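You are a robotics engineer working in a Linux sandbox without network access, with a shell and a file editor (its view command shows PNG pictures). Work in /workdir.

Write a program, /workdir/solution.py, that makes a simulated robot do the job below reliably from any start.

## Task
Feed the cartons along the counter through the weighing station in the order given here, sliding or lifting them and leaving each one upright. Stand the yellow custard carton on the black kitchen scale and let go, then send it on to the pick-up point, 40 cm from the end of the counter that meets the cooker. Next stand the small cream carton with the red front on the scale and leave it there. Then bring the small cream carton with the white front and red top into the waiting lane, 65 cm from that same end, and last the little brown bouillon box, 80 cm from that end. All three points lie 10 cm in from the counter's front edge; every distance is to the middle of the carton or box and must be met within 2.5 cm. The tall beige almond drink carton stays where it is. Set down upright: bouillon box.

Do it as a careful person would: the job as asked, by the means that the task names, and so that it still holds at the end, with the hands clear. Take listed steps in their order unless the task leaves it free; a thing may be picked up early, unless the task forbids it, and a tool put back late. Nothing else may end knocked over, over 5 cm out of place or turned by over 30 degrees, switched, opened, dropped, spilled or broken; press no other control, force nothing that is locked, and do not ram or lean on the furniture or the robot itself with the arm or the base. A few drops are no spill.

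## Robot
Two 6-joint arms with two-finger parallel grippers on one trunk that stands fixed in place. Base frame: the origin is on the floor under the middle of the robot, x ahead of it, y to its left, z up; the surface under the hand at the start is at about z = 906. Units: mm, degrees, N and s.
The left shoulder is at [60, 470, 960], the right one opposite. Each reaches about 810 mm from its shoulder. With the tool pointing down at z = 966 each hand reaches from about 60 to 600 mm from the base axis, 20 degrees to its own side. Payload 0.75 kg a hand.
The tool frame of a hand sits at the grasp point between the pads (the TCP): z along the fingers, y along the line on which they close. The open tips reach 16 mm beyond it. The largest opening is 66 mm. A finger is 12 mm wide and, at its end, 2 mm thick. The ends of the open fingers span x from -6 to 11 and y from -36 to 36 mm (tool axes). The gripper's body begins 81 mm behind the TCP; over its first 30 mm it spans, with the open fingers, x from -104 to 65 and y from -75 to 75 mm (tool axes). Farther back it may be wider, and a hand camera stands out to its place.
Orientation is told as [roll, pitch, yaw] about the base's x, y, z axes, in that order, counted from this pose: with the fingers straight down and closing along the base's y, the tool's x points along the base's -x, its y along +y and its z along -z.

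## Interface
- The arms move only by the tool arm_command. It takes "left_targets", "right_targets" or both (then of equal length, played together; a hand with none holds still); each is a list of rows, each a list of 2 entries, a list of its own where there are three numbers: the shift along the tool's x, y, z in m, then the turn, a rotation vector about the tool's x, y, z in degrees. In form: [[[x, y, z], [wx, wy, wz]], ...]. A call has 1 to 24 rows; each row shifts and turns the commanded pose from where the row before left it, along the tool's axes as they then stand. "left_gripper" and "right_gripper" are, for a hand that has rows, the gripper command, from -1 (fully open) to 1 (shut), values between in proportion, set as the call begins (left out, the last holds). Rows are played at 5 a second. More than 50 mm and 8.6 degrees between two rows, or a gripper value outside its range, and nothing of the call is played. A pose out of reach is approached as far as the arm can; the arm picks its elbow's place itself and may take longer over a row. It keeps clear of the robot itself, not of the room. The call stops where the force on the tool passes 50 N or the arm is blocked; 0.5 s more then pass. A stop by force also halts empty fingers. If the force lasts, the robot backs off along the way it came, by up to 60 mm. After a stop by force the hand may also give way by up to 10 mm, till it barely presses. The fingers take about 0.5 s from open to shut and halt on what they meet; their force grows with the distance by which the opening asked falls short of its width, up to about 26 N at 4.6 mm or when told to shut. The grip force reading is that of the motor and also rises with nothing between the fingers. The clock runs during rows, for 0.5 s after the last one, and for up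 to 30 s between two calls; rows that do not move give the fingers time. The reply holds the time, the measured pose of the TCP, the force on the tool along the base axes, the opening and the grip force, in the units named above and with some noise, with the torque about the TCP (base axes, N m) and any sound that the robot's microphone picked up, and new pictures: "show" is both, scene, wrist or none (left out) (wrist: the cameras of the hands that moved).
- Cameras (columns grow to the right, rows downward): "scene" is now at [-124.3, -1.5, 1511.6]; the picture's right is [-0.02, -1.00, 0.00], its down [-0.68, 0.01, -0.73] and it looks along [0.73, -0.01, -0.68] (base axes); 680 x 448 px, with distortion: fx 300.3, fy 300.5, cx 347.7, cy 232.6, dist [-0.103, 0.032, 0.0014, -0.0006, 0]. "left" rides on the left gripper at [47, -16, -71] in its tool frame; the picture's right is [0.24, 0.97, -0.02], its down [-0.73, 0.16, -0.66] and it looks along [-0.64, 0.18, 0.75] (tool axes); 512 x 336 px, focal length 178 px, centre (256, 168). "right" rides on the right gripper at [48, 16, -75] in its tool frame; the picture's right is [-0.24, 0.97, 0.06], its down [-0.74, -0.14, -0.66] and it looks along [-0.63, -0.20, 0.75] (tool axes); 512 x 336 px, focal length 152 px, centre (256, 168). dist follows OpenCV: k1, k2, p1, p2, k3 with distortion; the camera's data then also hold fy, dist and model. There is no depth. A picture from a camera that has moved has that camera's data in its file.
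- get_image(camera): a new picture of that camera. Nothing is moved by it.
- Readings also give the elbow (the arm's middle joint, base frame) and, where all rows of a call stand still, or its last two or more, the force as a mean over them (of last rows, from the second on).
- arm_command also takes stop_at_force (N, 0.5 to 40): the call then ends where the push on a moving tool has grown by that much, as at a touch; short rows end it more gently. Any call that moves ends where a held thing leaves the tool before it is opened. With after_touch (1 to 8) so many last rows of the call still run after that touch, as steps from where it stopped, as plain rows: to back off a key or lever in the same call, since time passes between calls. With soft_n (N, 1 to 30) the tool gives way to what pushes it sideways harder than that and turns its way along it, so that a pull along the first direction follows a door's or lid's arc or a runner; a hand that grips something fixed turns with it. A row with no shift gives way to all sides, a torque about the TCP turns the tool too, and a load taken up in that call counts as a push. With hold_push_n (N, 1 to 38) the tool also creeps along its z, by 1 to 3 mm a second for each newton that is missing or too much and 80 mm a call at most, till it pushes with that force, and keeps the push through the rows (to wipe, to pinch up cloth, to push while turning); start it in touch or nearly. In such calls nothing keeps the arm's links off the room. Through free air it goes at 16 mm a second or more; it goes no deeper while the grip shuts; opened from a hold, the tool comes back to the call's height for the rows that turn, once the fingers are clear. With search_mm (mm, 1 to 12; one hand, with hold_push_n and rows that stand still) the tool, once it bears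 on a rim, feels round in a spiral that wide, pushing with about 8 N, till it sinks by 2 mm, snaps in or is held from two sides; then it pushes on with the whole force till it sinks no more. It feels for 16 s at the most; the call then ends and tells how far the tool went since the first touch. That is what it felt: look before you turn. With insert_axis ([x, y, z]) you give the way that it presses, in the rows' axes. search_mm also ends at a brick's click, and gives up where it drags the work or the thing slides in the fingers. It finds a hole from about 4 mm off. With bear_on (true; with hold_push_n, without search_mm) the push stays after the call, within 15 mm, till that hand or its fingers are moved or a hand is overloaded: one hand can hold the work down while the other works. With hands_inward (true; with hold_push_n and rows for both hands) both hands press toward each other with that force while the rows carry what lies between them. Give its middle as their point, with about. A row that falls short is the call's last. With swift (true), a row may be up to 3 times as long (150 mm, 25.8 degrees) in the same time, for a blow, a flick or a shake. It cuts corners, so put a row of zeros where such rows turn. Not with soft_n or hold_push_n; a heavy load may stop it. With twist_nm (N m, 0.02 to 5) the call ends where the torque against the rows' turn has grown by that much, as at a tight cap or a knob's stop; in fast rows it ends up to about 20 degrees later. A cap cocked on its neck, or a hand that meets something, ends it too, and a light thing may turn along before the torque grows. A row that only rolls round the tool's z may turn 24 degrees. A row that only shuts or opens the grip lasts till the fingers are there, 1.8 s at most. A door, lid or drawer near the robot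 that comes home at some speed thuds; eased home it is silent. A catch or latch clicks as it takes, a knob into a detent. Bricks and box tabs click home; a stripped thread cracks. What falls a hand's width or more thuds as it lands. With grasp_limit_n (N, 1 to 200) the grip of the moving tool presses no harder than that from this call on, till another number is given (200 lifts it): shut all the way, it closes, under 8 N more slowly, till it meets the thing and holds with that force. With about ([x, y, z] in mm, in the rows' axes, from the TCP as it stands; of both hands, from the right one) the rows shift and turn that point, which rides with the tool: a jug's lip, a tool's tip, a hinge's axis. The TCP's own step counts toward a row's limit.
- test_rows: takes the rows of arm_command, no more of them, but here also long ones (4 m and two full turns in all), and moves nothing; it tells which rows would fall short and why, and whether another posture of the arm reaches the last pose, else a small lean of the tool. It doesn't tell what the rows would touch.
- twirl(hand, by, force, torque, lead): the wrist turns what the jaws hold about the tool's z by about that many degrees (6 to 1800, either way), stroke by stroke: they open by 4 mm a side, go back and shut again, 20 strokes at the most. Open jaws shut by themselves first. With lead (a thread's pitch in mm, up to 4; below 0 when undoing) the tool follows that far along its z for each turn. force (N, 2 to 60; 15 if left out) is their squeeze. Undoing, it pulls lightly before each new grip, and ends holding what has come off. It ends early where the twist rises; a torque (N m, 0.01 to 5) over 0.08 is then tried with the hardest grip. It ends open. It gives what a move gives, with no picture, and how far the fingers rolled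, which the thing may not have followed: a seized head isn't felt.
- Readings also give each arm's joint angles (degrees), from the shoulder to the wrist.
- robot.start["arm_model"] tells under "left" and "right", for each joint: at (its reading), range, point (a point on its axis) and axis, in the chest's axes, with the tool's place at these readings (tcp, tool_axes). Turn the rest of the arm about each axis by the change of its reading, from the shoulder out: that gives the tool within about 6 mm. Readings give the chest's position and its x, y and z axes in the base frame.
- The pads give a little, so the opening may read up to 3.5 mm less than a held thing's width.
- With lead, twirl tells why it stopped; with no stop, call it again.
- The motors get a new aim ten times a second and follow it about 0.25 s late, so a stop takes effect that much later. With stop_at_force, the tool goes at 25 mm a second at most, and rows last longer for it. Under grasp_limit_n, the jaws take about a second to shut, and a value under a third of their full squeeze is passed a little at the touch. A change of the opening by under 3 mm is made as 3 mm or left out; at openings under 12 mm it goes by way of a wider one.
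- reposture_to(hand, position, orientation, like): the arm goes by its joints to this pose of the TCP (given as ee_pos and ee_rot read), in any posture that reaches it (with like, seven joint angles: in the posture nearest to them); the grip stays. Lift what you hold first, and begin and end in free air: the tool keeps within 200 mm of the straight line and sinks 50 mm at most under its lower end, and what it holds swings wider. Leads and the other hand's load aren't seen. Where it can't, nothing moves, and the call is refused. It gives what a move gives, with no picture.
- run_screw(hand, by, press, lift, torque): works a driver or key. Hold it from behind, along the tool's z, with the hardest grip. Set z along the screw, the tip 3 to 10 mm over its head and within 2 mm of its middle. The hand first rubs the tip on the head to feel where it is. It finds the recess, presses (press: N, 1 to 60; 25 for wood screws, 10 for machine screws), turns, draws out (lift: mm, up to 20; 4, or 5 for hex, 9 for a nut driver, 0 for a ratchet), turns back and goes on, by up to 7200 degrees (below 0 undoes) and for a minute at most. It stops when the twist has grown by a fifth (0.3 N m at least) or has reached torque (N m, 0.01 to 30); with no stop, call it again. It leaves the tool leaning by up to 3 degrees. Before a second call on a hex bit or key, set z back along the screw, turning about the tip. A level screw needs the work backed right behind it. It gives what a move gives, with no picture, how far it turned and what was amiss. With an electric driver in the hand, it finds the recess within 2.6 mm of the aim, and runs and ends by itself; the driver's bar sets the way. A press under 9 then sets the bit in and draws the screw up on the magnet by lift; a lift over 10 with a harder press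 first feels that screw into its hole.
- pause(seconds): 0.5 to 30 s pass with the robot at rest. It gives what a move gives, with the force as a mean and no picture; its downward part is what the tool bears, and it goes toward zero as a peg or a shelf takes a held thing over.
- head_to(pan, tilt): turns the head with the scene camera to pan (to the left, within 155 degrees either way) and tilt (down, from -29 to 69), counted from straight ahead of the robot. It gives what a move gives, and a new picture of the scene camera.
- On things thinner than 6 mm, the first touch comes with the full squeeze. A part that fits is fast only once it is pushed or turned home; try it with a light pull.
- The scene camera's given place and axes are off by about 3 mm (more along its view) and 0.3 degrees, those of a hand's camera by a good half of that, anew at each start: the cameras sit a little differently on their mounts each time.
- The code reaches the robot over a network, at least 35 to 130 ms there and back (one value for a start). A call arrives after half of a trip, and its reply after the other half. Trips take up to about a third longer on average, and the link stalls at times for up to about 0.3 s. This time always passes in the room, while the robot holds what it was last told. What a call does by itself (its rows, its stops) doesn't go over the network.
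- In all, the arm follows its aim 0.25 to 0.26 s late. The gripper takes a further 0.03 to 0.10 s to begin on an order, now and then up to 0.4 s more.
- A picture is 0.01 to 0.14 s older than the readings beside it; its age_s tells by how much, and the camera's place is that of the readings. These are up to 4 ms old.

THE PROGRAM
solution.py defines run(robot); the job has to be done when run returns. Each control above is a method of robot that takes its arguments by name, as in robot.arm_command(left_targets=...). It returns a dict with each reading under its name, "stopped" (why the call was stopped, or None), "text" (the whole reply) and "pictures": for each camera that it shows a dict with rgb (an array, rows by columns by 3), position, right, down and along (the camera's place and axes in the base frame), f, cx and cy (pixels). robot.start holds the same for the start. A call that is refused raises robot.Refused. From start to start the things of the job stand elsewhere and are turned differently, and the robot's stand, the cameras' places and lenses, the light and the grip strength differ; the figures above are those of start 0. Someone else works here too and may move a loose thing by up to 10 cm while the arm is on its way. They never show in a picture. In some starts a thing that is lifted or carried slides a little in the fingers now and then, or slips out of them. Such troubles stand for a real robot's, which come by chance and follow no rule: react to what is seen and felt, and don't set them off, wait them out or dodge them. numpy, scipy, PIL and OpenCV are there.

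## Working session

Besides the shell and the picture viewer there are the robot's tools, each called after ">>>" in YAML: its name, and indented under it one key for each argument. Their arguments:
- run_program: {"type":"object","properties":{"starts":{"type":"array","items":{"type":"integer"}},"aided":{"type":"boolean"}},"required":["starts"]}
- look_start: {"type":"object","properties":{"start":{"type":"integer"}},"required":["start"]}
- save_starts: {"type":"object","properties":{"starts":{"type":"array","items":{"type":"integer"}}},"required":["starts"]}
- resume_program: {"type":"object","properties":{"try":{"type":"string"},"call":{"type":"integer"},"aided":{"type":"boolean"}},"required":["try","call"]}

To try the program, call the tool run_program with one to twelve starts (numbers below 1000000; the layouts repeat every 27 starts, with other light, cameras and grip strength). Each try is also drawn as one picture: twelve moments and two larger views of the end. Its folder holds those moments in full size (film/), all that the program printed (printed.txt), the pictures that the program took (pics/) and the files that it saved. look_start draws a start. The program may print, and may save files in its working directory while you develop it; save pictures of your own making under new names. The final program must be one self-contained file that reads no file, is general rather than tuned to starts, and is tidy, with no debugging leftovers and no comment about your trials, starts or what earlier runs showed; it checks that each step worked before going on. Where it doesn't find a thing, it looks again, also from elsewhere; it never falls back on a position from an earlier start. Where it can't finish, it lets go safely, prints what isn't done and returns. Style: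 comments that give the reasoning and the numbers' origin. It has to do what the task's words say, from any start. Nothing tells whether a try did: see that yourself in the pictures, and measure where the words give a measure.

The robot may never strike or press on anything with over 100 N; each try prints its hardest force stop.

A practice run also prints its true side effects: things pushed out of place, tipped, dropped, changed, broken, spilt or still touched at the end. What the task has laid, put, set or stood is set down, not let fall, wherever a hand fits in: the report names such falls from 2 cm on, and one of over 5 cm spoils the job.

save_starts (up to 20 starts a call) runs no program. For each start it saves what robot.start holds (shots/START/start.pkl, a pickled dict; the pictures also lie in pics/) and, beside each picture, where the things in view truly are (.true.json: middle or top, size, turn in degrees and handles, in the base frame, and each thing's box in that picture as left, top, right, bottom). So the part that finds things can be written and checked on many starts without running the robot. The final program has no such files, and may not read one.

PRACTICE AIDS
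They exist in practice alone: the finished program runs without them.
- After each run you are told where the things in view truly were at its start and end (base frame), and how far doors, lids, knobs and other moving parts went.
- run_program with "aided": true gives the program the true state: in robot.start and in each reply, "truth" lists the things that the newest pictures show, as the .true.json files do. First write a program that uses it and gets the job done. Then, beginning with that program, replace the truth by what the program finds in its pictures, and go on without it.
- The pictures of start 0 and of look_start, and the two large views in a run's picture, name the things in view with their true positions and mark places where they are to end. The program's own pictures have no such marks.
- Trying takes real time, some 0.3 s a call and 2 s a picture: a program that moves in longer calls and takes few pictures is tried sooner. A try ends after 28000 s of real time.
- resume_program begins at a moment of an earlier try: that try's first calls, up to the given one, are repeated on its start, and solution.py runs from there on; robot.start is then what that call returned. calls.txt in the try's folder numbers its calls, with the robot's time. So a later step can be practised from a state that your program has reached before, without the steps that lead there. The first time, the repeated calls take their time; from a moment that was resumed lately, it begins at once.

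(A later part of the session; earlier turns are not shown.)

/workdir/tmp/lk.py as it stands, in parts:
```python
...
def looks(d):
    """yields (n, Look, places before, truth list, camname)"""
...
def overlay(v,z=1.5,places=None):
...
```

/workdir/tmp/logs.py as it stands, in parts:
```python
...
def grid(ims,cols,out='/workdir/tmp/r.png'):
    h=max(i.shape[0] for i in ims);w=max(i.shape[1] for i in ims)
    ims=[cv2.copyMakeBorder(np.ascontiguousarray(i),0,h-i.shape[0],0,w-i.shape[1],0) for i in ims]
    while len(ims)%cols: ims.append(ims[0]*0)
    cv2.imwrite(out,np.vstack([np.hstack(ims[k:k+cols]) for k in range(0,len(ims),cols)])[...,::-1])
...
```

>>> run_program:
  starts: [38,39,42,43,46,48,50,51,52]

```text
start 38: the program ran to its end; ended at 236 s after 108 calls; force stops 0; side effects: none; picture: runs/021_start38/film.png
truly, at the start (base frame, mm): custard carton middle [508.0, -193.0, 984.0], turned -98.0 degrees; kitchen scale pan top [544.0, 0.0, 936.0], turned -95.0 degrees; counter worktop top [578.0, -90.0, 918.0], turned -89.0 degrees; light cream carton middle [498.0, -306.0, 984.0], turned 133.0 degrees; light cream carton middle [450.0, -433.0, 984.0], turned 55.0 degrees; bouillon box middle [328.0, -480.0, 954.0], turned -89.0 degrees; saucepan lid middle [413.0, 618.0, 1053.0], turned 1.0 degrees; lid middle [450.0, -433.0, 1049.0], turned 55.0 degrees; lid middle [498.0, -306.0, 1049.0], turned 133.0 degrees; saucepan middle [496.0, 619.0, 987.0], turned 1.0 degrees; lid middle [508.0, -193.0, 1049.0], turned -98.0 degrees; cooker oven dial middle [250.0, 537.0, 841.0], turned to 0.0 degrees (shut 0.0, open 260.0); blender speed dial middle [572.0, -475.0, 1003.0], turned to 0.0 degrees (shut 0.0, open 120.0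); cooker front right knob middle [249.0, 653.0, 841.0], turned to 0.0 degrees (shut 0.0, open 160.0); blender lid middle [647.0, -421.0, 1280.0], turned -54.0 degrees; blender jug middle [662.0, -441.0, 1171.0], turned -54.0 degrees
truly, at the end (base frame, mm): custard carton middle [365.0, 44.0, 984.0], turned -71.0 degrees; kitchen scale pan top [544.0, 0.0, 936.0], turned -95.0 degrees; counter worktop top [578.0, -90.0, 918.0], turned -89.0 degrees; light cream carton middle [547.0, 0.0, 1002.0], turned 172.0 degrees; light cream carton middle [370.0, -197.0, 984.0], turned 91.0 degrees; bouillon box middle [370.0, -351.0, 954.0], turned -90.0 degrees; saucepan lid middle [413.0, 618.0, 1053.0], turned 1.0 degrees; mug middle [41.0, -812.0, 965.0], turned 67.0 degrees; saucepan middle [496.0, 619.0, 987.0], turned 1.0 degrees; cooker front right knob middle [249.0, 653.0, 841.0], turned to 0.0 degrees (shut 0.0, open 160.0); cooker oven dial middle [250.0, 537.0, 841.0], turned to 0.0 degrees (shut 0.0, open 260.0); sponge middle [-152.0, -828.0, 934.0]; cooker back right knob middle [248.0, 769.0, 841.0], turned to 0.0 degrees (shut 0.0, open 160.0); kettle switch middle [-28.0, -1010.0, 956.0], turned to 0.0 degrees (shut 0.0, open 14.0); kettle lid middle [25.0, -1106.0, 1133.0], turned to -0.0 degrees (shut 0.0, open 82.0); cooker back left knob middle [246.0, 885.0, 841.0], turned to 0.0 degrees (shut 0.0, open 160.0)
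truly, parts that move: cooker oven dial turns from 0 (shut) to 260 (open) degrees: 0 at the start, 0 to 0 on the way, 0 at the end; blender speed dial turns from 0 (shut) to 120 (open) degrees: 0 at the start, 0 to 0 on the way, 0 at the end; cooker front right knob turns from 0 (shut) to 160 (open) degrees: 0 at the start, 0 to 0 on the way, 0 at the end; cooker back right knob turns from 0 (shut) to 160 (open) degrees: 0 at the start, 0 to 0 on the way, 0 at the end; cooker back left knob turns from 0 (shut) to 160 (open) degrees: 0 at the start, 0 to 0 on the way, 0 at the end; kettle switch turns from 0 (shut) to 14 (open) degrees: 0 at the start, 0 to 0 on the way, 0 at the end; kettle lid turns from 0 (shut) to 82 (open) degrees: -0 at the start, -0 to -0 on the way, -0 at the end; kitchen scale tare button slides from 0 (shut) to 2 (open) mm: -0 at the start, -0 to -0 on the way, -0 at the end

start 39: the program ran to its end; ended at 229 s after 103 calls; force stops 0; side effects: none; picture: runs/021_start39/film.png
truly, at the start (base frame, mm): custard carton middle [458.0, -193.0, 970.0], turned -77.0 degrees; kitchen scale pan top [546.0, -30.0, 922.0], turned -110.0 degrees; counter worktop top [536.0, -34.0, 904.0], turned -91.0 degrees; light cream carton middle [461.0, -315.0, 970.0], turned 171.0 degrees; light cream carton middle [414.0, -429.0, 970.0], turned 91.0 degrees; bouillon box middle [266.0, -469.0, 940.0], turned -91.0 degrees; lid middle [414.0, -429.0, 1035.0], turned 91.0 degrees; lid middle [461.0, -315.0, 1035.0], turned 171.0 degrees; saucepan lid middle [393.0, 679.0, 1039.0], turned -1.0 degrees; saucepan middle [476.0, 678.0, 973.0], turned -1.0 degrees; blender speed dial middle [567.0, -450.0, 988.0], turned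 to 0.0 degrees (shut 0.0, open 120.0); lid middle [458.0, -193.0, 1035.0], turned -77.0 degrees; wooden spatula middle [639.0, 373.0, 1061.0], turned 158.0 degrees; cooker oven dial middle [228.0, 603.0, 827.0], turned to 0.0 degrees (shut 0.0, open 260.0); blender jug middle [656.0, -486.0, 1156.0], turned -97.0 degrees; blender lid middle [659.0, -461.0, 1266.0], turned -97.0 degrees
truly, at the end (base frame, mm): custard carton middle [328.0, 112.0, 970.0], turned -33.0 degrees; kitchen scale pan top [546.0, -30.0, 922.0], turned -110.0 degrees; counter worktop top [536.0, -34.0, 904.0], turned -91.0 degrees; light cream carton middle [548.0, -32.0, 988.0], turned -161.0 degrees; light cream carton middle [324.0, -137.0, 970.0], turned 136.0 degrees; bouillon box middle [317.0, -289.0, 940.0], turned -91.0 degrees; saucepan lid middle [393.0, 679.0, 1039.0], turned -1.0 degrees; mug middle [-65.0, -737.0, 951.0], turned 63.0 degrees; saucepan middle [476.0, 678.0, 973.0], turned -1.0 degrees; cooker oven dial middle [228.0, 603.0, 827.0], turned to 0.0 degrees (shut 0.0, open 260.0); sponge middle [-186.0, -728.0, 920.0]; cooker front right knob middle [230.0, 719.0, 827.0], turned to 0.0 degrees (shut 0.0, open 160.0); kettle lid middle [-49.0, -1032.0, 1118.0], turned to -0.0 degrees (shut 0.0, open 82.0); kettle switch middle [-99.0, -934.0, 942.0], turned to 0.0 degrees (shut 0.0, open 14.0); cooker back right knob middle [233.0, 835.0, 827.0], turned to 0.0 degrees (shut 0.0, open 160.0); kettle middle [-77.0, -1031.0, 1018.0], turned 179.0 degrees
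truly, parts that move: blender speed dial turns from 0 (shut) to 120 (open) degrees: 0 at the start, 0 to 0 on the way, 0 at the end; cooker oven dial turns from 0 (shut) to 260 (open) degrees: 0 at the start, 0 to 0 on the way, 0 at the end; cooker front right knob turns from 0 (shut) to 160 (open) degrees: 0 at the start, 0 to 0 on the way, 0 at the end; cooker back right knob turns from 0 (shut) to 160 (open) degrees: 0 at the start, 0 to 0 on the way, 0 at the end; microwave door turns from 0 (shut) to 100 (open) degrees: 0 at the start, 0 to 0 on the way, 0 at the end; kitchen scale tare button slides from 0 (shut) to 2 (open) mm: -0 at the start, -0 to -0 on the way, -0 at the end; top counter drawer slides from 0 (shut) to 475 (open) mm: 0 at the start, 0 to 0 on the way, 0 at the end; kettle lid turns from 0 (shut) to 82 (open) degrees: -0 at the start, -0 to -0 on the way, -0 at the end

start 42: the program ran to its end; ended at 281 s after 130 calls; force stops 0; side effects: none; picture: runs/021_start42/film.png
truly, at the start (base frame, mm): custard carton middle [517.0, -173.0, 984.0], turned -107.0 degrees; kitchen scale pan top [585.0, -3.0, 936.0], turned -93.0 degrees; counter worktop top [599.0, -83.0, 918.0], turned -90.0 degrees; light cream carton middle [500.0, -281.0, 984.0], turned -76.0 degrees; light cream carton middle [460.0, -400.0, 984.0], turned 59.0 degrees; bouillon box middle [374.0, -434.0, 954.0], turned -90.0 degrees; lid middle [460.0, -400.0, 1049.0], turned 59.0 degrees; lid middle [500.0, -281.0, 1049.0], turned -76.0 degrees; saucepan lid middle [442.0, 627.0, 1053.0], turned 0.0 degrees; lid middle [517.0, -173.0, 1049.0], turned -107.0 degrees; blender speed dial middle [552.0, -349.0, 1003.0], turned to 0.0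 degrees (shut 0.0, open 120.0); saucepan middle [525.0, 627.0, 987.0], turned 0.0 degrees; cooker oven dial middle [278.0, 547.0, 841.0], turned to 0.0 degrees (shut 0.0, open 260.0); blender jug middle [612.0, -424.0, 1170.0], turned -126.0 degrees; kitchen scale tare button middle [478.0, -52.0, 937.0], slid to -0.0 (shut 0.0, open 2.0); cooker front right knob middle [278.0, 664.0, 841.0], turned to 0.0 degrees (shut 0.0, open 160.0)
truly, at the end (base frame, mm): custard carton middle [388.0, 55.0, 984.0], turned -73.0 degrees; kitchen scale pan top [585.0, -3.0, 936.0], turned -93.0 degrees; counter worktop top [599.0, -83.0, 918.0], turned -90.0 degrees; light cream carton middle [578.0, -9.0, 1002.0], turned -42.0 degrees; light cream carton middle [391.0, -188.0, 984.0], turned 87.0 degrees; bouillon box middle [388.0, -340.0, 954.0], turned -91.0 degrees; mug middle [27.0, -784.0, 965.0], turned 26.0 degrees; saucepan lid middle [442.0, 627.0, 1053.0], turned 0.0 degrees; saucepan middle [525.0, 627.0, 987.0], turned 0.0 degrees; sponge middle [-141.0, -812.0, 934.0]; cooker front right knob middle [278.0, 664.0, 841.0], turned to 0.0 degrees (shut 0.0, open 160.0); cooker oven dial middle [278.0, 547.0, 841.0], turned to 0.0 degrees (shut 0.0, open 260.0); cooker back right knob middle [278.0, 780.0, 841.0], turned to 0.0 degrees (shut 0.0, open 160.0); kettle switch middle [-18.0, -996.0, 956.0], turned to 0.0 degrees (shut 0.0, open 14.0); kettle lid middle [34.0, -1093.0, 1133.0], turned to -0.0 degrees (shut 0.0, open 82.0); cooker back left knob middle [279.0, 896.0, 841.0], turned to 0.0 degrees (shut 0.0, open 160.0)
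truly, parts that move: blender speed dial turns from 0 (shut) to 120 (open) degrees: 0 at the start, 0 to 0 on the way, 0 at the end; cooker oven dial turns from 0 (shut) to 260 (open) degrees: 0 at the start, 0 to 0 on the way, 0 at the end; kitchen scale tare button slides from 0 (shut) to 2 (open) mm: -0 at the start, -0 to -0 on the way, -0 at the end; cooker front right knob turns from 0 (shut) to 160 (open) degrees: 0 at the start, 0 to 0 on the way, 0 at the end; cooker back right knob turns from 0 (shut) to 160 (open) degrees: 0 at the start, 0 to 0 on the way, 0 at the end; cooker back left knob turns from 0 (shut) to 160 (open) degrees: 0 at the start, 0 to 0 on the way, 0 at the end; top counter drawer slides from 0 (shut) to 475 (open) mm: 0 at the start, 0 to 0 on the way, 0 at the end; kettle switch turns from 0 (shut) to 14 (open) degrees: 0 at the start, 0 to 0 on the way, 0 at the end
The right arm stopped while moving the custard carton: stopped in row 5 (right hand): the held thing left the tool; the commanded pose is now the measured one
The right arm stopped while moving the white-fronted cream carton: stopped in row 7 (right hand): the held thing left the tool; the commanded pose is now the measured one

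start 43: the program ran to its end; ended at 256 s after 114 calls; force stops 0; side effects: none; picture: runs/021_start43/film.png
truly, at the start (base frame, mm): custard carton middle [486.0, -127.0, 969.0], turned -93.0 degrees; kitchen scale pan top [538.0, 21.0, 921.0], turned -93.0 degrees; counter worktop top [551.0, -48.0, 903.0], turned -92.0 degrees; light cream carton middle [464.0, -272.0, 969.0], turned 88.0 degrees; light cream carton middle [400.0, -367.0, 969.0], turned 105.0 degrees; bouillon box middle [299.0, -393.0, 939.0], turned -92.0 degrees; lid middle [400.0, -367.0, 1034.0], turned 105.0 degrees; lid middle [464.0, -272.0, 1034.0], turned 88.0 degrees; lid middle [486.0, -127.0, 1034.0], turned -93.0 degrees; saucepan lid middle [415.0, 667.0, 1038.0], turned -2.0 degrees; blender speed dial middle [499.0, -379.0, 988.0], turned to 0.0 degrees (shut 0.0, open 120.0); blender jug middle [592.0, -402.0, 1155.0], turned -89.0 degrees; saucepan middle [499.0, 664.0, 972.0], turned -2.0 degrees; blender lid middle [592.0, -377.0, 1265.0], turned -89.0 degrees; blender middle [592.0, -377.0, 978.0], turned -89.0 degrees; cooker oven dial middle [249.0, 592.0, 826.0], turned to 0.0 degrees (shut 0.0, open 260.0)
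truly, at the end (base frame, mm): custard carton middle [343.0, 95.0, 969.0], turned -37.0 degrees; kitchen scale pan top [538.0, 21.0, 921.0], turned -93.0 degrees; counter worktop top [551.0, -48.0, 903.0], turned -92.0 degrees; light cream carton middle [533.0, 14.0, 987.0], turned 146.0 degrees; light cream carton middle [335.0, -150.0, 969.0], turned 137.0 degrees; bouillon box middle [330.0, -298.0, 939.0], turned -92.0 degrees; saucepan lid middle [415.0, 667.0, 1038.0], turned -2.0 degrees; mug middle [24.0, -830.0, 950.0], turned -27.0 degrees; saucepan middle [499.0, 664.0, 972.0], turned -2.0 degrees; cooker oven dial middle [249.0, 592.0, 826.0], turned to 0.0 degrees (shut 0.0, open 260.0); cooker front right knob middle [253.0, 708.0, 826.0], turned to 0.0 degrees (shut 0.0, open 160.0); sponge middle [-209.0, -754.0, 919.0]; kettle switch middle [-93.0, -941.0, 941.0], turned to 0.0 degrees (shut 0.0, open 14.0); kettle lid middle [-44.0, -1040.0, 1118.0], turned to -0.0 degrees (shut 0.0, open 82.0); cooker back right knob middle [257.0, 824.0, 826.0], turned to 0.0 degrees (shut 0.0, open 160.0); kettle middle [-72.0, -1039.0, 1017.0], turned 178.0 degrees
truly, parts that move: blender speed dial turns from 0 (shut) to 120 (open) degrees: 0 at the start, 0 to 0 on the way, 0 at the end; cooker oven dial turns from 0 (shut) to 260 (open) degrees: 0 at the start, 0 to 0 on the way, 0 at the end; cooker front right knob turns from 0 (shut) to 160 (open) degrees: 0 at the start, 0 to 0 on the way, 0 at the end; cooker back right knob turns from 0 (shut) to 160 (open) degrees: 0 at the start, 0 to 0 on the way, 0 at the end; kitchen scale tare button slides from 0 (shut) to 2 (open) mm: -0 at the start, -0 to -0 on the way, -0 at the end; top counter drawer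 slides from 0 (shut) to 475 (open) mm: 0 at the start, 0 to 0 on the way, 0 at the end; kettle switch turns from 0 (shut) to 14 (open) degrees: 0 at the start, 0 to 0 on the way, 0 at the end; kettle lid turns from 0 (shut) to 82 (open) degrees: -0 at the start, -0 to -0 on the way, -0 at the end
The right arm stopped while moving the custard carton: stopped in row 9 (right hand): the held thing left the tool; the commanded pose is now the measured one

start 46: the program ran to its end; ended at 233 s after 106 calls; force stops 0; side effects: none; picture: runs/021_start46/film.png
truly, at the start (base frame, mm): custard carton middle [520.0, -504.0, 978.0], turned -116.0 degrees; kitchen scale pan top [618.0, -317.0, 929.0], turned -78.0 degrees; counter worktop top [589.0, -362.0, 911.0], turned -97.0 degrees; light cream carton middle [493.0, -592.0, 978.0], turned 21.0 degrees; light cream carton middle [455.0, -712.0, 978.0], turned 61.0 degrees; bouillon box middle [370.0, -759.0, 947.0], turned -97.0 degrees; saucepan lid middle [515.0, 362.0, 1047.0], turned -7.0 degrees; saucepan middle [598.0, 352.0, 980.0], turned -7.0 degrees; lid middle [455.0, -712.0, 1042.0], turned 61.0 degrees; cooker front right knob middle [357.0, 417.0, 834.0], turned to 0.0 degrees (shut 0.0, open 160.0); cooker back right knob middle [370.0, 533.0, 834.0], turned to 0.0 degrees (shut 0.0, open 160.0); cooker oven dial middle [343.0, 302.0, 834.0], turned to 0.0 degrees (shut 0.0, open 260.0); mug middle [-5.0, -994.0, 959.0], turned 40.0 degrees; cooker back left knob middle [384.0, 648.0, 834.0], turned to 0.0 degrees (shut 0.0, open 160.0); lid middle [493.0, -592.0, 1042.0], turned 21.0 degrees; blender speed dial middle [527.0, -806.0, 996.0], turned to 0.0 degrees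 (shut 0.0, open 120.0)
truly, at the end (base frame, mm): custard carton middle [393.0, -199.0, 978.0], turned -65.0 degrees; kitchen scale pan top [618.0, -317.0, 929.0], turned -78.0 degrees; counter worktop top [589.0, -362.0, 911.0], turned -97.0 degrees; light cream carton middle [622.0, -316.0, 996.0], turned 52.0 degrees; light cream carton middle [365.0, -444.0, 978.0], turned 98.0 degrees; bouillon box middle [347.0, -590.0, 947.0], turned -72.0 degrees; cooker back left knob middle [384.0, 648.0, 834.0], turned to 0.0 degrees (shut 0.0, open 160.0); cooker back right knob middle [370.0, 533.0, 834.0], turned to 0.0 degrees (shut 0.0, open 160.0); lid middle [365.0, -444.0, 1042.0], turned 98.0 degrees; mug middle [-5.0, -994.0, 959.0], turned 40.0 degrees; cooker front left knob middle [398.0, 763.0, 834.0], turned to 0.0 degrees (shut 0.0, open 160.0); cooker front right knob middle [357.0, 417.0, 834.0], turned to 0.0 degrees (shut 0.0, open 160.0); saucepan lid middle [515.0, 362.0, 1047.0], turned -7.0 degrees
truly, parts that move: cooker front right knob turns from 0 (shut) to 160 (open) degrees: 0 at the start, 0 to 0 on the way, 0 at the end; cooker back right knob turns from 0 (shut) to 160 (open) degrees: 0 at the start, 0 to 0 on the way, 0 at the end; cooker oven dial turns from 0 (shut) to 260 (open) degrees: 0 at the start, 0 to 0 on the way, 0 at the end; cooker back left knob turns from 0 (shut) to 160 (open) degrees: 0 at the start, 0 to 0 on the way, 0 at the end; blender speed dial turns from 0 (shut) to 120 (open) degrees: 0 at the start, 0 to 0 on the way, 0 at the end; cooker front left knob turns from 0 (shut) to 160 (open) degrees: 0 at the start, 0 to 0 on the way, 0 at the end; top counter drawer slides from 0 (shut) to 475 (open) mm: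 0 at the start, 0 to 0 on the way, 0 at the end; kitchen scale tare button slides from 0 (shut) to 2 (open) mm: -0 at the start, -0 to -0 on the way, -0 at the end

start 48: the program ran to its end; ended at 240 s after 106 calls; force stops 0; side effects: none; picture: runs/021_start48/film.png
truly, at the start (base frame, mm): custard carton middle [481.0, -367.0, 976.0], turned -101.0 degrees; kitchen scale pan top [562.0, -203.0, 927.0], turned -103.0 degrees; counter worktop top [590.0, -285.0, 909.0], turned -88.0 degrees; light cream carton middle [470.0, -505.0, 976.0], turned -31.0 degrees; light cream carton middle [439.0, -620.0, 976.0], turned -1.0 degrees; bouillon box middle [328.0, -654.0, 945.0], turned -88.0 degrees; saucepan lid middle [407.0, 418.0, 1045.0], turned 2.0 degrees; lid middle [470.0, -505.0, 1040.0], turned -31.0 degrees; lid middle [481.0, -367.0, 1040.0], turned -101.0 degrees; saucepan middle [490.0, 421.0, 978.0], turned 2.0 degrees; lid middle [439.0, -620.0, 1040.0], turned -1.0 degrees; cooker front right knob middle [242.0, 449.0, 832.0], turned to 0.0 degrees (shut 0.0, open 160.0); kitchen scale tare button middle [448.0, -233.0, 928.0], slid to -0.0 (shut 0.0, open 2.0); cooker back right knob middle [238.0, 565.0, 832.0], turned to 0.0 degrees (shut 0.0, open 160.0); cooker oven dial middle [246.0, 333.0, 832.0], turned to 0.0 degrees (shut 0.0, open 260.0); blender speed dial middle [527.0, -693.0, 994.0], turned to 0.0 degrees (shut 0.0, open 120.0)
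truly, at the end (base frame, mm): custard carton middle [373.0, -156.0, 976.0], turned -68.0 degrees; kitchen scale pan top [562.0, -203.0, 927.0], turned -103.0 degrees; counter worktop top [590.0, -285.0, 909.0], turned -88.0 degrees; light cream carton middle [560.0, -205.0, 994.0], turned 1.0 degrees; light cream carton middle [383.0, -400.0, 976.0], turned 32.0 degrees; bouillon box middle [388.0, -549.0, 945.0], turned -61.0 degrees; saucepan lid middle [407.0, 418.0, 1045.0], turned 2.0 degrees; cooker back right knob middle [238.0, 565.0, 832.0], turned to 0.0 degrees (shut 0.0, open 160.0); cooker back left knob middle [234.0, 681.0, 832.0], turned to 0.0 degrees (shut 0.0, open 160.0); saucepan middle [490.0, 421.0, 978.0], turned 2.0 degrees; cooker front right knob middle [242.0, 449.0, 832.0], turned to 0.0 degrees (shut 0.0, open 160.0); cooker front left knob middle [230.0, 797.0, 832.0], turned to 0.0 degrees (shut 0.0, open 160.0); cooker oven dial middle [246.0, 333.0, 832.0], turned to 0.0 degrees (shut 0.0, open 260.0); lid middle [383.0, -400.0, 1040.0], turned 32.0 degrees
truly, parts that move: cooker front right knob turns from 0 (shut) to 160 (open) degrees: 0 at the start, 0 to 0 on the way, 0 at the end; kitchen scale tare button slides from 0 (shut) to 2 (open) mm: -0 at the start, -0 to -0 on the way, -0 at the end; cooker back right knob turns from 0 (shut) to 160 (open) degrees: 0 at the start, 0 to 0 on the way, 0 at the end; cooker oven dial turns from 0 (shut) to 260 (open) degrees: 0 at the start, 0 to 0 on the way, 0 at the end; blender speed dial turns from 0 (shut) to 120 (open) degrees: 0 at the start, 0 to 0 on the way, 0 at the end; cooker back left knob turns from 0 (shut) to 160 (open) degrees: 0 at the start, 0 to 0 on the way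, 0 at the end; cooker front left knob turns from 0 (shut) to 160 (open) degrees: 0 at the start, 0 to 0 on the way, 0 at the end; top counter drawer slides from 0 (shut) to 475 (open) mm: 0 at the start, 0 to 0 on the way, 0 at the end

start 50: the program ran to its end; ended at 245 s after 109 calls; force stops 0; side effects: none; picture: runs/021_start50/film.png
truly, at the start (base frame, mm): custard carton middle [517.0, -202.0, 971.0], turned -82.0 degrees; kitchen scale pan top [576.0, -20.0, 922.0], turned -74.0 degrees; counter worktop top [559.0, -46.0, 905.0], turned -90.0 degrees; light cream carton middle [512.0, -314.0, 971.0], turned -130.0 degrees; light cream carton middle [478.0, -421.0, 971.0], turned 114.0 degrees; bouillon box middle [385.0, -472.0, 940.0], turned -90.0 degrees; lid middle [478.0, -421.0, 1035.0], turned 114.0 degrees; lid middle [512.0, -314.0, 1035.0], turned -130.0 degrees; saucepan lid middle [403.0, 665.0, 1040.0], turned 0.0 degrees; saucepan middle [487.0, 664.0, 973.0], turned 0.0 degrees; lid middle [517.0, -202.0, 1035.0], turned -82.0 degrees; slotted spoon middle [652.0, 377.0, 1075.0], turned 178.0 degrees; wooden spatula middle [686.0, 419.0, 1062.0], turned 118.0 degrees; wooden spoon middle [690.0, 328.0, 1063.0], turned -108.0 degrees; blender speed dial middle [650.0, -391.0, 989.0], turned to 0.0 degrees (shut 0.0, open 120.0); whisk middle [718.0, 407.0, 1058.0], turned 99.0 degrees
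truly, at the end (base frame, mm): custard carton middle [347.0, 93.0, 971.0], turned -42.0 degrees; kitchen scale pan top [576.0, -20.0, 922.0], turned -74.0 degrees; counter worktop top [559.0, -46.0, 905.0], turned -90.0 degrees; light cream carton middle [568.0, -28.0, 989.0], turned -93.0 degrees; light cream carton middle [351.0, -156.0, 971.0], turned 155.0 degrees; bouillon box middle [347.0, -303.0, 940.0], turned -91.0 degrees; saucepan lid middle [403.0, 665.0, 1040.0], turned 0.0 degrees; mug middle [56.0, -794.0, 952.0], turned 37.0 degrees; saucepan middle [487.0, 664.0, 973.0], turned 0.0 degrees; cooker oven dial middle [239.0, 585.0, 828.0], turned to 0.0 degrees (shut 0.0, open 260.0); cooker front right knob middle [240.0, 702.0, 828.0], turned to 0.0 degrees (shut 0.0, open 160.0); sponge middle [-182.0, -773.0, 921.0]; kettle switch middle [-60.0, -957.0, 942.0], turned to 0.0 degrees (shut 0.0, open 14.0); kettle lid middle [-8.0, -1054.0, 1119.0], turned to -0.0 degrees (shut 0.0, open 82.0); cooker back right knob middle [240.0, 818.0, 828.0], turned to 0.0 degrees (shut 0.0, open 160.0); kettle middle [-36.0, -1054.0, 1018.0], turned 180.0 degrees
truly, parts that move: blender speed dial turns from 0 (shut) to 120 (open) degrees: 0 at the start, 0 to 0 on the way, 0 at the end; cooker oven dial turns from 0 (shut) to 260 (open) degrees: 0 at the start, 0 to 0 on the way, 0 at the end; cooker front right knob turns from 0 (shut) to 160 (open) degrees: 0 at the start, 0 to 0 on the way, 0 at the end; kitchen scale tare button slides from 0 (shut) to 2 (open) mm: -0 at the start, -0 to -0 on the way, -0 at the end; cooker back right knob turns from 0 (shut) to 160 (open) degrees: 0 at the start, 0 to 0 on the way, 0 at the end; top counter drawer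 slides from 0 (shut) to 475 (open) mm: 0 at the start, 0 to 0 on the way, 0 at the end; microwave door turns from 0 (shut) to 100 (open) degrees: 0 at the start, 0 to 0 on the way, 0 at the end; kettle switch turns from 0 (shut) to 14 (open) degrees: 0 at the start, 0 to 0 on the way, 0 at the end

start 51: the program ran to its end; ended at 270 s after 122 calls; force stops 0; side effects: none; picture: runs/021_start51/film.png
truly, at the start (base frame, mm): custard carton middle [598.0, -260.0, 982.0], turned -64.0 degrees; kitchen scale pan top [659.0, -108.0, 934.0], turned -92.0 degrees; counter worktop top [653.0, -108.0, 916.0], turned -83.0 degrees; light cream carton middle [592.0, -417.0, 982.0], turned -143.0 degrees; light cream carton middle [585.0, -545.0, 982.0], turned 67.0 degrees; bouillon box middle [480.0, -610.0, 952.0], turned -83.0 degrees; saucepan lid middle [413.0, 579.0, 1051.0], turned 7.0 degrees; saucepan middle [495.0, 589.0, 984.0], turned 7.0 degrees; lid middle [592.0, -417.0, 1047.0], turned -143.0 degrees; lid middle [598.0, -260.0, 1047.0], turned -64.0 degrees; cooker oven dial middle [259.0, 480.0, 839.0], turned to 0.0 degrees (shut 0.0, open 260.0); cooker front right knob middle [246.0, 596.0, 839.0], turned to 0.0 degrees (shut 0.0, open 160.0); lid middle [585.0, -545.0, 1047.0], turned 67.0 degrees; kitchen scale tare button middle [553.0, -159.0, 935.0], slid to -0.0 (shut 0.0, open 2.0); cooker back right knob middle [232.0, 711.0, 839.0], turned to 0.0 degrees (shut 0.0, open 160.0)
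truly, at the end (base frame, mm): custard carton middle [424.0, 5.0, 982.0], turned -55.0 degrees; kitchen scale pan top [659.0, -108.0, 934.0], turned -92.0 degrees; counter worktop top [653.0, -108.0, 916.0], turned -83.0 degrees; light cream carton middle [652.0, -114.0, 1000.0], turned -117.0 degrees; light cream carton middle [453.0, -236.0, 982.0], turned 108.0 degrees; bouillon box middle [472.0, -386.0, 952.0], turned -57.0 degrees; saucepan lid middle [413.0, 579.0, 1051.0], turned 7.0 degrees; saucepan middle [495.0, 589.0, 984.0], turned 7.0 degrees; cooker front right knob middle [246.0, 596.0, 839.0], turned to 0.0 degrees (shut 0.0, open 160.0); sponge middle [28.0, -912.0, 932.0]; mug middle [162.0, -906.0, 963.0], turned 68.0 degrees; cooker back right knob middle [232.0, 711.0, 839.0], turned to 0.0 degrees (shut 0.0, open 160.0); cooker oven dial middle [259.0, 480.0, 839.0], turned to 0.0 degrees (shut 0.0, open 260.0); cooker back left knob middle [219.0, 827.0, 839.0], turned to 0.0 degrees (shut 0.0, open 160.0)
truly, parts that move: cooker oven dial turns from 0 (shut) to 260 (open) degrees: 0 at the start, 0 to 0 on the way, 0 at the end; cooker front right knob turns from 0 (shut) to 160 (open) degrees: 0 at the start, 0 to 0 on the way, 0 at the end; kitchen scale tare button slides from 0 (shut) to 2 (open) mm: -0 at the start, -0 to -0 on the way, -0 at the end; cooker back right knob turns from 0 (shut) to 160 (open) degrees: 0 at the start, 0 to 0 on the way, 0 at the end; cooker back left knob turns from 0 (shut) to 160 (open) degrees: 0 at the start, 0 to 0 on the way, 0 at the end; top counter drawer slides from 0 (shut) to 475 (open) mm: 0 at the start, 0 to 0 on the way, 0 at the end; blender speed dial turns from 0 (shut) to 120 (open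) degrees: 0 at the start, 0 to 0 on the way, 0 at the end; microwave door turns from 0 (shut) to 100 (open) degrees: 0 at the start, 0 to 0 on the way, 0 at the end
The right arm stopped while moving the white-fronted cream carton: stopped in row 5 (right hand): the held thing left the tool; the commanded pose is now the measured one

start 52: the program ran to its end; ended at 233 s after 106 calls; force stops 0; side effects: none; picture: runs/021_start52/film.png
truly, at the start (base frame, mm): custard carton middle [467.0, -428.0, 976.0], turned -87.0 degrees; kitchen scale pan top [607.0, -268.0, 927.0], turned -113.0 degrees; counter worktop top [578.0, -314.0, 909.0], turned -96.0 degrees; light cream carton middle [476.0, -574.0, 976.0], turned -111.0 degrees; light cream carton middle [426.0, -673.0, 976.0], turned -49.0 degrees; bouillon box middle [273.0, -685.0, 945.0], turned -96.0 degrees; lid middle [467.0, -428.0, 1040.0], turned -87.0 degrees; saucepan lid middle [495.0, 408.0, 1044.0], turned -6.0 degrees; saucepan middle [577.0, 400.0, 978.0], turned -6.0 degrees; lid middle [476.0, -574.0, 1040.0], turned -111.0 degrees; kitchen scale tare button middle [490.0, -278.0, 928.0], slid to -0.0 (shut 0.0, open 2.0); lid middle [426.0, -673.0, 1040.0], turned -49.0 degrees; cooker front right knob middle [336.0, 461.0, 832.0], turned to 0.0 degrees (shut 0.0, open 160.0); cooker back right knob middle [348.0, 577.0, 832.0], turned to 0.0 degrees (shut 0.0, open 160.0); cooker oven dial middle [323.0, 346.0, 832.0], turned to 0.0 degrees (shut 0.0, open 260.0); kitchen scale middle [590.0, -261.0, 918.0], turned -113.0 degrees
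truly, at the end (base frame, mm): custard carton middle [378.0, -155.0, 976.0], turned -50.0 degrees; kitchen scale pan top [607.0, -268.0, 927.0], turned -113.0 degrees; counter worktop top [578.0, -314.0, 909.0], turned -96.0 degrees; light cream carton middle [614.0, -265.0, 994.0], turned -77.0 degrees; light cream carton middle [356.0, -400.0, 976.0], turned 1.0 degrees; bouillon box middle [340.0, -546.0, 945.0], turned -70.0 degrees; cooker back right knob middle [348.0, 577.0, 832.0], turned to 0.0 degrees (shut 0.0, open 160.0); saucepan lid middle [495.0, 408.0, 1044.0], turned -6.0 degrees; cooker back left knob middle [360.0, 693.0, 832.0], turned to 0.0 degrees (shut 0.0, open 160.0); mug middle [-83.0, -974.0, 957.0], turned -39.0 degrees; cooker front right knob middle [336.0, 461.0, 832.0], turned to 0.0 degrees (shut 0.0, open 160.0); lid middle [356.0, -400.0, 1040.0], turned 1.0 degrees; cooker front left knob middle [372.0, 808.0, 832.0], turned to 0.0 degrees (shut 0.0, open 160.0); saucepan middle [577.0, 400.0, 978.0], turned -6.0 degrees
truly, parts that move: kitchen scale tare button slides from 0 (shut) to 2 (open) mm: -0 at the start, -0 to -0 on the way, -0 at the end; cooker front right knob turns from 0 (shut) to 160 (open) degrees: 0 at the start, 0 to 0 on the way, 0 at the end; cooker back right knob turns from 0 (shut) to 160 (open) degrees: 0 at the start, 0 to 0 on the way, 0 at the end; cooker oven dial turns from 0 (shut) to 260 (open) degrees: 0 at the start, 0 to 0 on the way, 0 at the end; blender speed dial turns from 0 (shut) to 120 (open) degrees: 0 at the start, 0 to 0 on the way, 0 at the end; cooker back left knob turns from 0 (shut) to 160 (open) degrees: 0 at the start, 0 to 0 on the way, 0 at the end; cooker front left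 knob turns from 0 (shut) to 160 (open) degrees: 0 at the start, 0 to 0 on the way, 0 at the end; top counter drawer slides from 0 (shut) to 475 (open) mm: 0 at the start, 0 to 0 on the way, 0 at the end
```

```bash
cd /workdir && cat > tmp/us.py <<'E'
# stdin lines: start  cus(x y) pan(x y) top(x y yaw) red(x y) white(x y) box(x y)
import sys,numpy as np
H=lambda d:np.array([np.cos(np.radians(d)),np.sin(np.radians(d))])
for l in sys.stdin:
    v=np.array(l.split(),float)
    if not len(v): continue
    g=lambda u:v[5:7]+(u-543)*H(v[7])-208*H(v[7]+90)
    uv=lambda p,q:np.round([(p-q)@H(v[7]),(p-q)@H(v[7]+90)]).astype(int).tolist()
    print(int(v[0]),'cus',uv(v[1:3],g(400)),'red',uv(v[8:10],v[3:5]),'whi',uv(v[10:12],g(650)),'bou',uv(v[12:14],g(800)))
E
python3 tmp/us.py <<'E'
38 365 44 544 0 578 -90 -89 547 0 370 -197 370 -351
39 328 112 546 -30 536 -34 -91 548 -32 324 -137 317 -289
42 388 55 585 -3 599 -83 -90 578 -9 391 -188 388 -340
43 343 95 538 21 551 -48 -92 533 14 335 -150 330 -298
46 393 -199 618 -317 589 -362 -97 622 -316 365 -444 347 -590
48 373 -156 562 -203 590 -285 -88 560 -205 383 -400 388 -549
50 347 93 576 -20 559 -46 -90 568 -28 351 -156 347 -303
51 424 5 659 -108 653 -108 -83 652 -114 453 -236 472 -386
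52 378 -155 607 -268 578 -314 -96 614 -265 356 -400 340 -546
E
grep -e EXC -e 'pick False' -e LOST runs/021*/trace.txt | grep -v 'in follow' | cut -c1-120; for d in runs/021*; do echo $d $(grep -c PLAN $d/trace.txt) $(grep -c search $d/trace.txt); done
```

```text
38 cus [5, -3] red [0, 3] whi [-4, -2] bou [0, -5]
39 cus [1, -3] red [2, 2] whi [0, -2] bou [2, -7]
42 cus [5, -3] red [6, -7] whi [-2, 0] bou [0, -3]
43 cus [7, -5] red [7, -5] whi [2, -4] bou [1, -4]
46 cus [5, -6] red [-1, 4] whi [2, -4] bou [-1, -4]
48 cus [7, -4] red [2, -2] whi [1, -3] bou [0, -3]
50 cus [4, -4] red [8, -8] whi [3, 0] bou [0, -4]
51 cus [3, -6] red [5, -8] whi [-4, -6] bou [-3, -6]
52 cus [6, -8] red [-4, 7] whi [2, -4] bou [-1, -4]
runs/021_start42/trace.txt: 45 EXC in send Stop('stopped in row 5 (right hand): the held thing left the tool; the comman
runs/021_start42/trace.txt: 94 EXC in send Stop('stopped in row 7 (right hand): the held thing left the tool; the comman
runs/021_start43/trace.txt: 27 EXC in send Stop('stopped in row 9 (right hand): the held thing left the tool; the comman
runs/021_start51/trace.txt: 84 EXC in send Stop('stopped in row 5 (right hand): the held thing left the tool; the comman
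runs/021_start38 5 2
runs/021_start39 5 2
runs/021_start42 7 2
runs/021_start43 6 2
runs/021_start46 5 2
runs/021_start48 5 4
runs/021_start50 5 2
runs/021_start51 6 2
runs/021_start52 6 2
```

View /workdir/runs/021_start42/film.png

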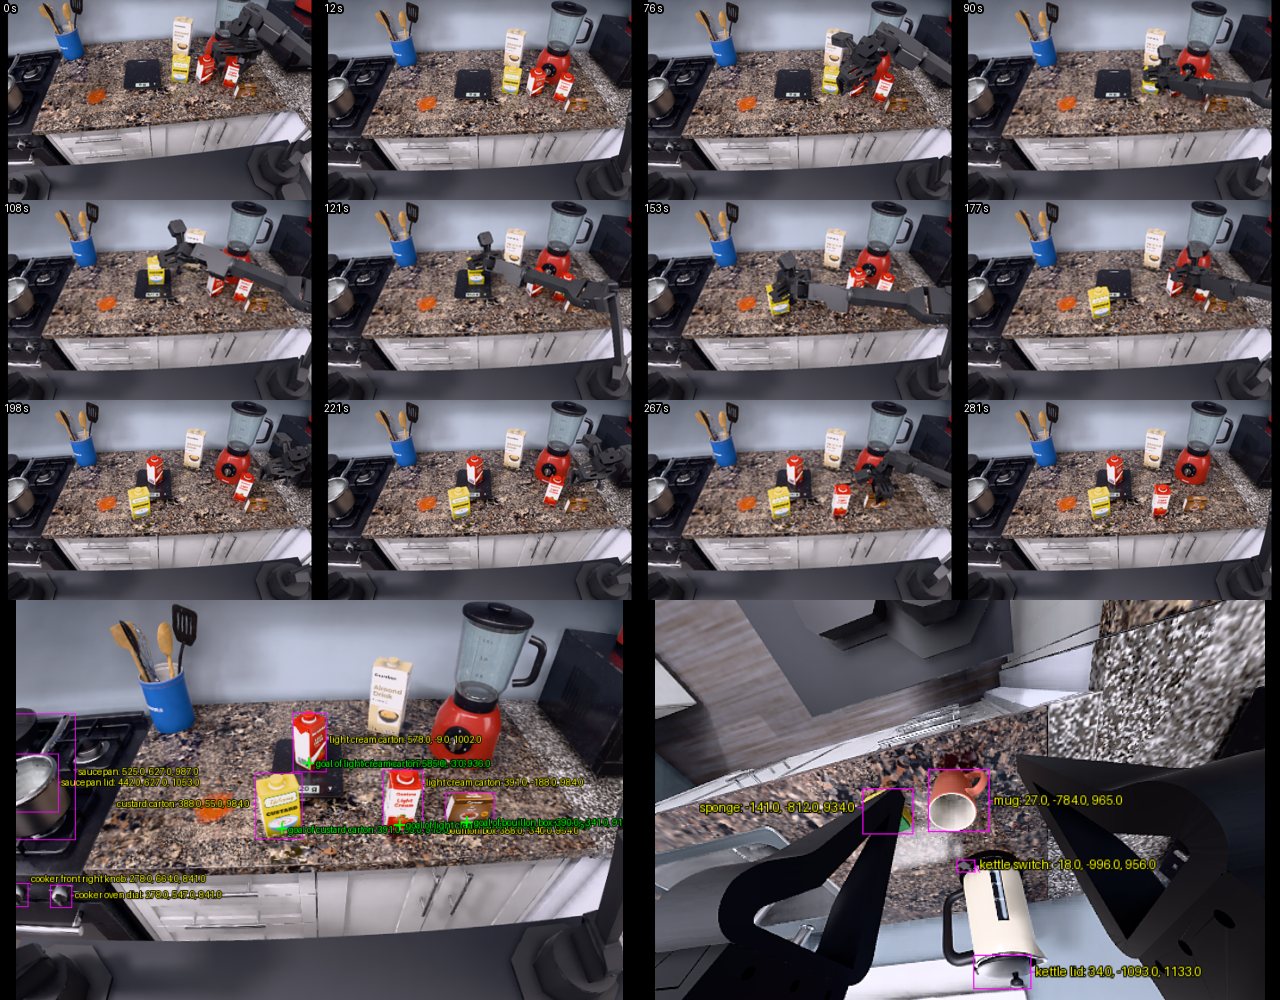

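```bash
cd /workdir && grep -e search -e PLAN -e calib runs/021_start48/trace.txt | cut -c1-230 | head -7; echo; grep -e PLAN -e DELIV runs/021_start52/trace.txt | cut -c1-150; echo; python3 - <<'E'
import re,glob
for f in sorted(glob.glob('/workdir/runs/02[01]*/trace.txt')):
    for l in open(f):
        if 'recheck' in l:
            for nm,v in re.findall(r'(\w+)\[([^\]]*)\]',l):
                v=[int(x) for x in v.split()]
                if max(abs(v[0]),abs(v[1]))>6 or abs(v[2])>15: print(f.split('/')[3],l[:4],nm,v)
E
```

```text
  5 search 1 sca[453 265   0 257] cus[618 195   0  77] red[756 180   0 -30] whi[869 144   0   0] ble[906 314   0   8] alm[680 437   0  81] 9s
 17 calib right 5 level 905.1 [ 1.3  0.3  0.3 -4.1 -3.5  0.5] [ 0.  -0.4 -0.  -0.  -0.1 -0. ] [ 0.5 -5.7 12.3  0.1 -0.1 -0.1]
 17 search 5 sca[455 266   0 257] cus[619 196   0  78] red[757 181   0 151] whi[871 146   0  -1] ble[906 316   0   9] alm[683 439   0  84] 62s
 18 search 1 sca[455 266   0 257] cus[619 196   0  78] red[757 181   0 151] whi[871 146   0  -1] ble[906 316   0   9] alm[683 439   0  84] 1s
 21 search 1 sca[454 265   0 257] cus[619 196   0  78] red[758 181   0 -32] whi[871 146   0  -1] ble[906 316   0   9] alm[683 439   0  84] bou[904  34   0  91] 2s
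 21 PLAN custa right tilt 42 az [13. 27.] via [539 239] goal [458 282  18] lift 14.0 0s
 38 PLAN custa right tilt 42 az [27. 44.] via [429 189] goal [400 100   0] lift 14.0 0s

 16 PLAN custa right tilt 42 az [ 6. 20.] via [580 271] goal [494 332  18] lift 14.0 0s
 19 PLAN custa right tilt 42 az [ 6. 20.] via [580 271] goal [493 333  18] lift 14.0 0s
 35 DELIVERED custa the scale 2.3
 35 PLAN custa right tilt 42 az [20. 44.] via [448 215] goal [400 100   0] lift 14.0 0s
 54 DELIVERED custa 400 9.2
 54 PLAN red-f right tilt 42 az [-14.  20.] via [652 282] goal [494 333  18] lift 14.0 0s
 71 DELIVERED red-f the scale 6.0
 71 PLAN white right tilt 42 az [-29.  21.] via [783 149] goal [650 100   0] lift 14.0 0s
 88 DELIVERED white 650 3.8
 88 PLAN bouil right tilt 0 az [266. 291.] via [871  73] goal [800 100   0] lift 14.0 0s
103 DELIVERED bouil 800 4.0

020_start17  22  whi [-1, 0, 177]
020_start17  53  whi [-2, 0, -178]
020_start17  71  cus [-2, 7, 4]
020_start17  74  red [7, -2, 2]
020_start17 131  sca [-1, 7, 1]
020_start17 143  red [-30, -19, -93]
020_start17 146  red [-5, 4, 91]
020_start17 167  sca [1, -17, -5]
020_start28  52  cus [0, -2, -183]
020_start28  69  red [1, 0, -179]
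020_start28  72  cus [0, 0, 180]
020_start30  19  whi [0, 0, -181]
020_start30  68  red [0, 0, -179]
020_start30  71  red [0, -2, 177]
020_start30  88  red [0, 0, -181]
020_start32  19  red [0, 0, -177]
020_start32  68  red [0, 0, -181]
020_start33  35  red [0, 0, -179]
020_start33  71  cus [1, 0, -180]
020_start33  89  cus [0, 0, 179]
020_start34  19  red [-1, 1, 181]
020_start34  52  red [0, 0, -180]
020_start45  20  whi [0, 0, -184]
020_start45  50  cus [-1, 4, 174]
020_start45 117  red [0, 0, -180]
021_start38  72  red [2, 3, -178]
021_start38  93  red [1, 0, 181]
021_start39  49  cus [1, 1, -182]
021_start39  52  cus [-1, 0, 177]
021_start39  70  red [0, -1, 177]
021_start39  88  red [0, 0, -180]
021_start39 103  red [0, 0, 180]
021_start42  97  whi [15, -37, -5]
021_start43  63  cus [-1, -3, -182]
021_start43  66  cus [-1, 0, 173]
021_start43 100  red [0, 0, -180]
021_start43 114  red [0, 0, 180]
021_start48  21  red [-1, -1, -183]
021_start48  24  whi [0, 0, 178]
021_start48  41  whi [0, -1, -179]
021_start48  72  red [0, 0, 181]
021_start48  75  red [0, 0, -181]
021_start48  92  whi [0, 0, -178]
021_start51  87  whi [10, -34, -2]
021_start52  19  bou [-8, -22, 1]
021_start52 106  whi [0, -1, 178]
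```

```bash
cd /workdir && cat tmp/lk.py; cat tmp/logs.py; sed -n 1,8p runs/021_start52/trace.txt | cut -c1-200; grep -n -e 'sca\[' runs/020_start17/trace.txt | cut -c1-150 | tail -8
```

```text
import sys;sys.path.insert(0,'/workdir/tmp')
from logs import *
m=lib('a_core.py','b_calib.py','c_see.py','d_plan.py','e_job.py')
KINDS={k.name:k for k in (m.CUSTARD,m.RED_CREAM,m.WHITE_CREAM,m.BOUILLON,m.SCALE,m.ALMOND,m.BLENDER)}
def looks(d):
    """yields (n, Look, places before, truth list, camname)"""
    L=loadlog(d);pics=[];n=-1;out=[]
    for name,kw,r in L:
        if name!='note':
            n+=1
            for c,p in r['pictures'].items(): pics.append((n,c,p,r.get('truth')))
        elif kw=='look':
            k,c,p,t=[x for x in pics if np.allclose(x[2]['position'],r['given'])][-1]
            cam=m.Camera(p,r['pos'],r['axes']);h,w=p['rgb'].shape[:2]
            out.append(dict(n=k,cam=c,look=m.Look(cam,np.unpackbits(r['mask'])[:h*w].reshape(h,w),r['granite']),places={KINDS[a]:b for a,b in r['places'].items()},truth=t,counter=m.Counter(*r['counter'])))
    return out
def tplaces(truth,near=None):
    out=[]
    for t in truth or []:
        if 'centre' in t and t['name'] in('custard carton','light cream carton','bouillon box','kitchen scale') or t['name'].startswith('almond'):
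            out.append((t['name'],np.r_[t['centre'][:2],t['foot_top_z'][0]+1,t['yaw']]))
    return out
def draw(im,cam,kind,place,col,z=1):
    s=kind.solid(place).copy()
    if kind.capped: s[1::2,2]=place[2]+121.5
    P=cam.project(s)
    for a in range(8):
        for b in (1,2,4):
            if not a&b and P[[a,a|b]].min()>-3000: cv2.line(im,tuple((P[a]*z*16).astype(int)),tuple((P[a|b]*z*16).astype(int)),col,1,cv2.LINE_AA,4)
    if kind.capped:
        r=cam.project(place[:3]+13*m.heading(np.arange(0,360,20.))+m.CAP_TOP*m.UP)
        if r.min()>-3000: cv2.polylines(im,[(r*z*16).astype(np.int32)],True,col,1,cv2.LINE_AA,4)
def overlay(v,z=1.5,places=None):
    cam=v['look'].camera;im=cv2.resize(cam.picture['rgb'],None,fx=z,fy=z,interpolation=cv2.INTER_CUBIC)
    for k,p in (places or v['places']).items():
        if k is not m.BLENDER: draw(im,cam,k,p,(0,255,255),z)
    for name,p in tplaces(v['truth']):
        k={'cus':m.CUSTARD,'lig':m.RED_CREAM,'bou':m.BOUILLON,'kit':m.SCALE,'alm':m.ALMOND}[name[:3]]
        draw(im,cam,k,p,(0,255,0),z)
    cv2.putText(im,str(v['n']),(5,20),0,.7,(255,0,255),2)
    return im
if __name__=='__main__':
    V=looks(sys.argv[1]);ns=[int(a) for a in sys.argv[2:]]
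    grid([overlay(v,1.5 if v['cam']!='scene' else 1.125) for v in V if v['n'] in ns],2)
import pickle,glob,os,cv2,json,numpy as np
def loadlog(d,rgb=True):
    L=pickle.load(open(d+'/log.pkl','rb'))
    files={c:sorted(glob.glob(f'{d}/pics/*_{c}.png')) for c in('scene','left','right')}
    n={c:0 for c in files}
    for name,kw,r in L:
        if name=='note': continue
        for c,p in r['pictures'].items():
            f=files[c][n[c]];n[c]+=1;p['file']=f
            assert np.allclose(json.load(open(f[:-3]+'json'))['position'],p['position'],atol=.2),f
            if rgb: p['rgb']=cv2.imread(f)[...,::-1].copy()
    return L
def grid(ims,cols,out='/workdir/tmp/r.png'):
    h=max(i.shape[0] for i in ims);w=max(i.shape[1] for i in ims)
    ims=[cv2.copyMakeBorder(np.ascontiguousarray(i),0,h-i.shape[0],0,w-i.shape[1],0) for i in ims]
    while len(ims)%cols: ims.append(ims[0]*0)
    cv2.imwrite(out,np.vstack([np.hstack(ims[k:k+cols]) for k in range(0,len(ims),cols)])[...,::-1])
def lib(*parts):
    import types
    m=types.ModuleType('m');src=''.join(open('/workdir/src/'+p).read() for p in parts)
    open('/workdir/tmp/_lib.py','w').write(src)
    exec(compile(src,'/workdir/tmp/_lib.py','exec'),m.__dict__);return m
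class Fake:
    def __init__(s,L): s.start=L[0][2]
np.set_printoptions(precision=1,suppress=True,linewidth=200)
def views(m,f,pick=lambda v:True):
    D=pickle.load(open(f,'rb'))
    for v in D['views']:
        if not pick(v): continue
        p=dict(v['p']);p['rgb']=cv2.imread(p['file'])[...,::-1].copy()
        c=m.Camera(p,v['pos'],v['axes']);h,w=p['rgb'].shape[:2]
        v['level']=D['level'];v['run']=os.path.basename(f)[:-4]
        yield c,np.unpackbits(v['mask'])[:h*w].reshape(h,w),v
  4 search 1 sca[491 318   0 247] cus[671 212   0  88] red[816 235   0  68] whi[923 199   0 311] alm[711 486   0  65] 8s
 15 calib right 5 level 909.5 [ 0.2  0.1 -0.2  0.  -0.5  3.3] [ 1.   0.8  0.7 -0.1  0.   0. ] [-1.6  0.1  4.1 -0.2 -0.2  0. ]
 15 search 5 sca[488 315   0 246] cus[666 210   0  92] red[809 233   0  69] whi[914 195   0 131] bou[920  50   0  83] ble[874 404   0   6] 72s
 16 PLAN custa right tilt 42 az [ 6. 20.] via [580 271] goal [494 332  18] lift 14.0 0s
 19   recheck sca[0 0 1] red[-2  0  0] whi[ 0 -1  1] bou[ -8 -22   1]
 19   recheck cus[0 0 0]
 19 PLAN custa right tilt 42 az [ 6. 20.] via [580 271] goal [493 333  18] lift 14.0 0s
 22   recheck sca[-1  0  0] red[0 0 0] whi[ 0  0 -1] bou[ 0 -1  0]
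47:112   recheck sca[ 0 -3  0] cus[ 2 -3  4] whi[-2  0 -1] bou[0 0 0]
56:131   recheck sca[-1  7  1] cus[3 2 0] whi[-1  0  0] bou[-3  1 -1]
65:146   recheck sca[0 1 1] cus[-1  0  1] whi[ 1  0 -1] bou[0 0 0]
75:167   recheck sca[  1 -17  -5] cus[-2 -2 -1] red[-1  0  1] bou[3 0 1]
78:170   recheck sca[-4  6  4] cus[0 0 0] red[1 0 1] bou[0 0 0]
88:188   recheck sca[ 2  5 -1] cus[ 0 -1 -1] red[0 1 0] whi[-1 -1 -1]
97:202   recheck sca[1 0 0] cus[0 0 0] red[0 0 0] whi[1 0 0] bou[ 2 -4  1]
98:202 REVIEW [4.1, 20.0, 3.4, 4.9] sca[427 299   0 277] cus[398  97   0 111] red[409 307  18  63] whi[652  97   0  45] bou[805  99   0  92] ble[928 3
```

```bash
cd /workdir/tmp && cat > q1.py <<'E'
from lk import *
ims=[]
for d,ns in (('021_start52',(16,19)),('021_start48',(18,)),('020_start17',(167,))):
    for v in looks('/workdir/runs/'+d):
        if v['n'] in ns and v['cam']=='scene':
            im=overlay(v,1.5);ims.append(im[100:560,380:1020])
grid(ims,2)
E
python3 q1.py
```

```text
(no output)
```

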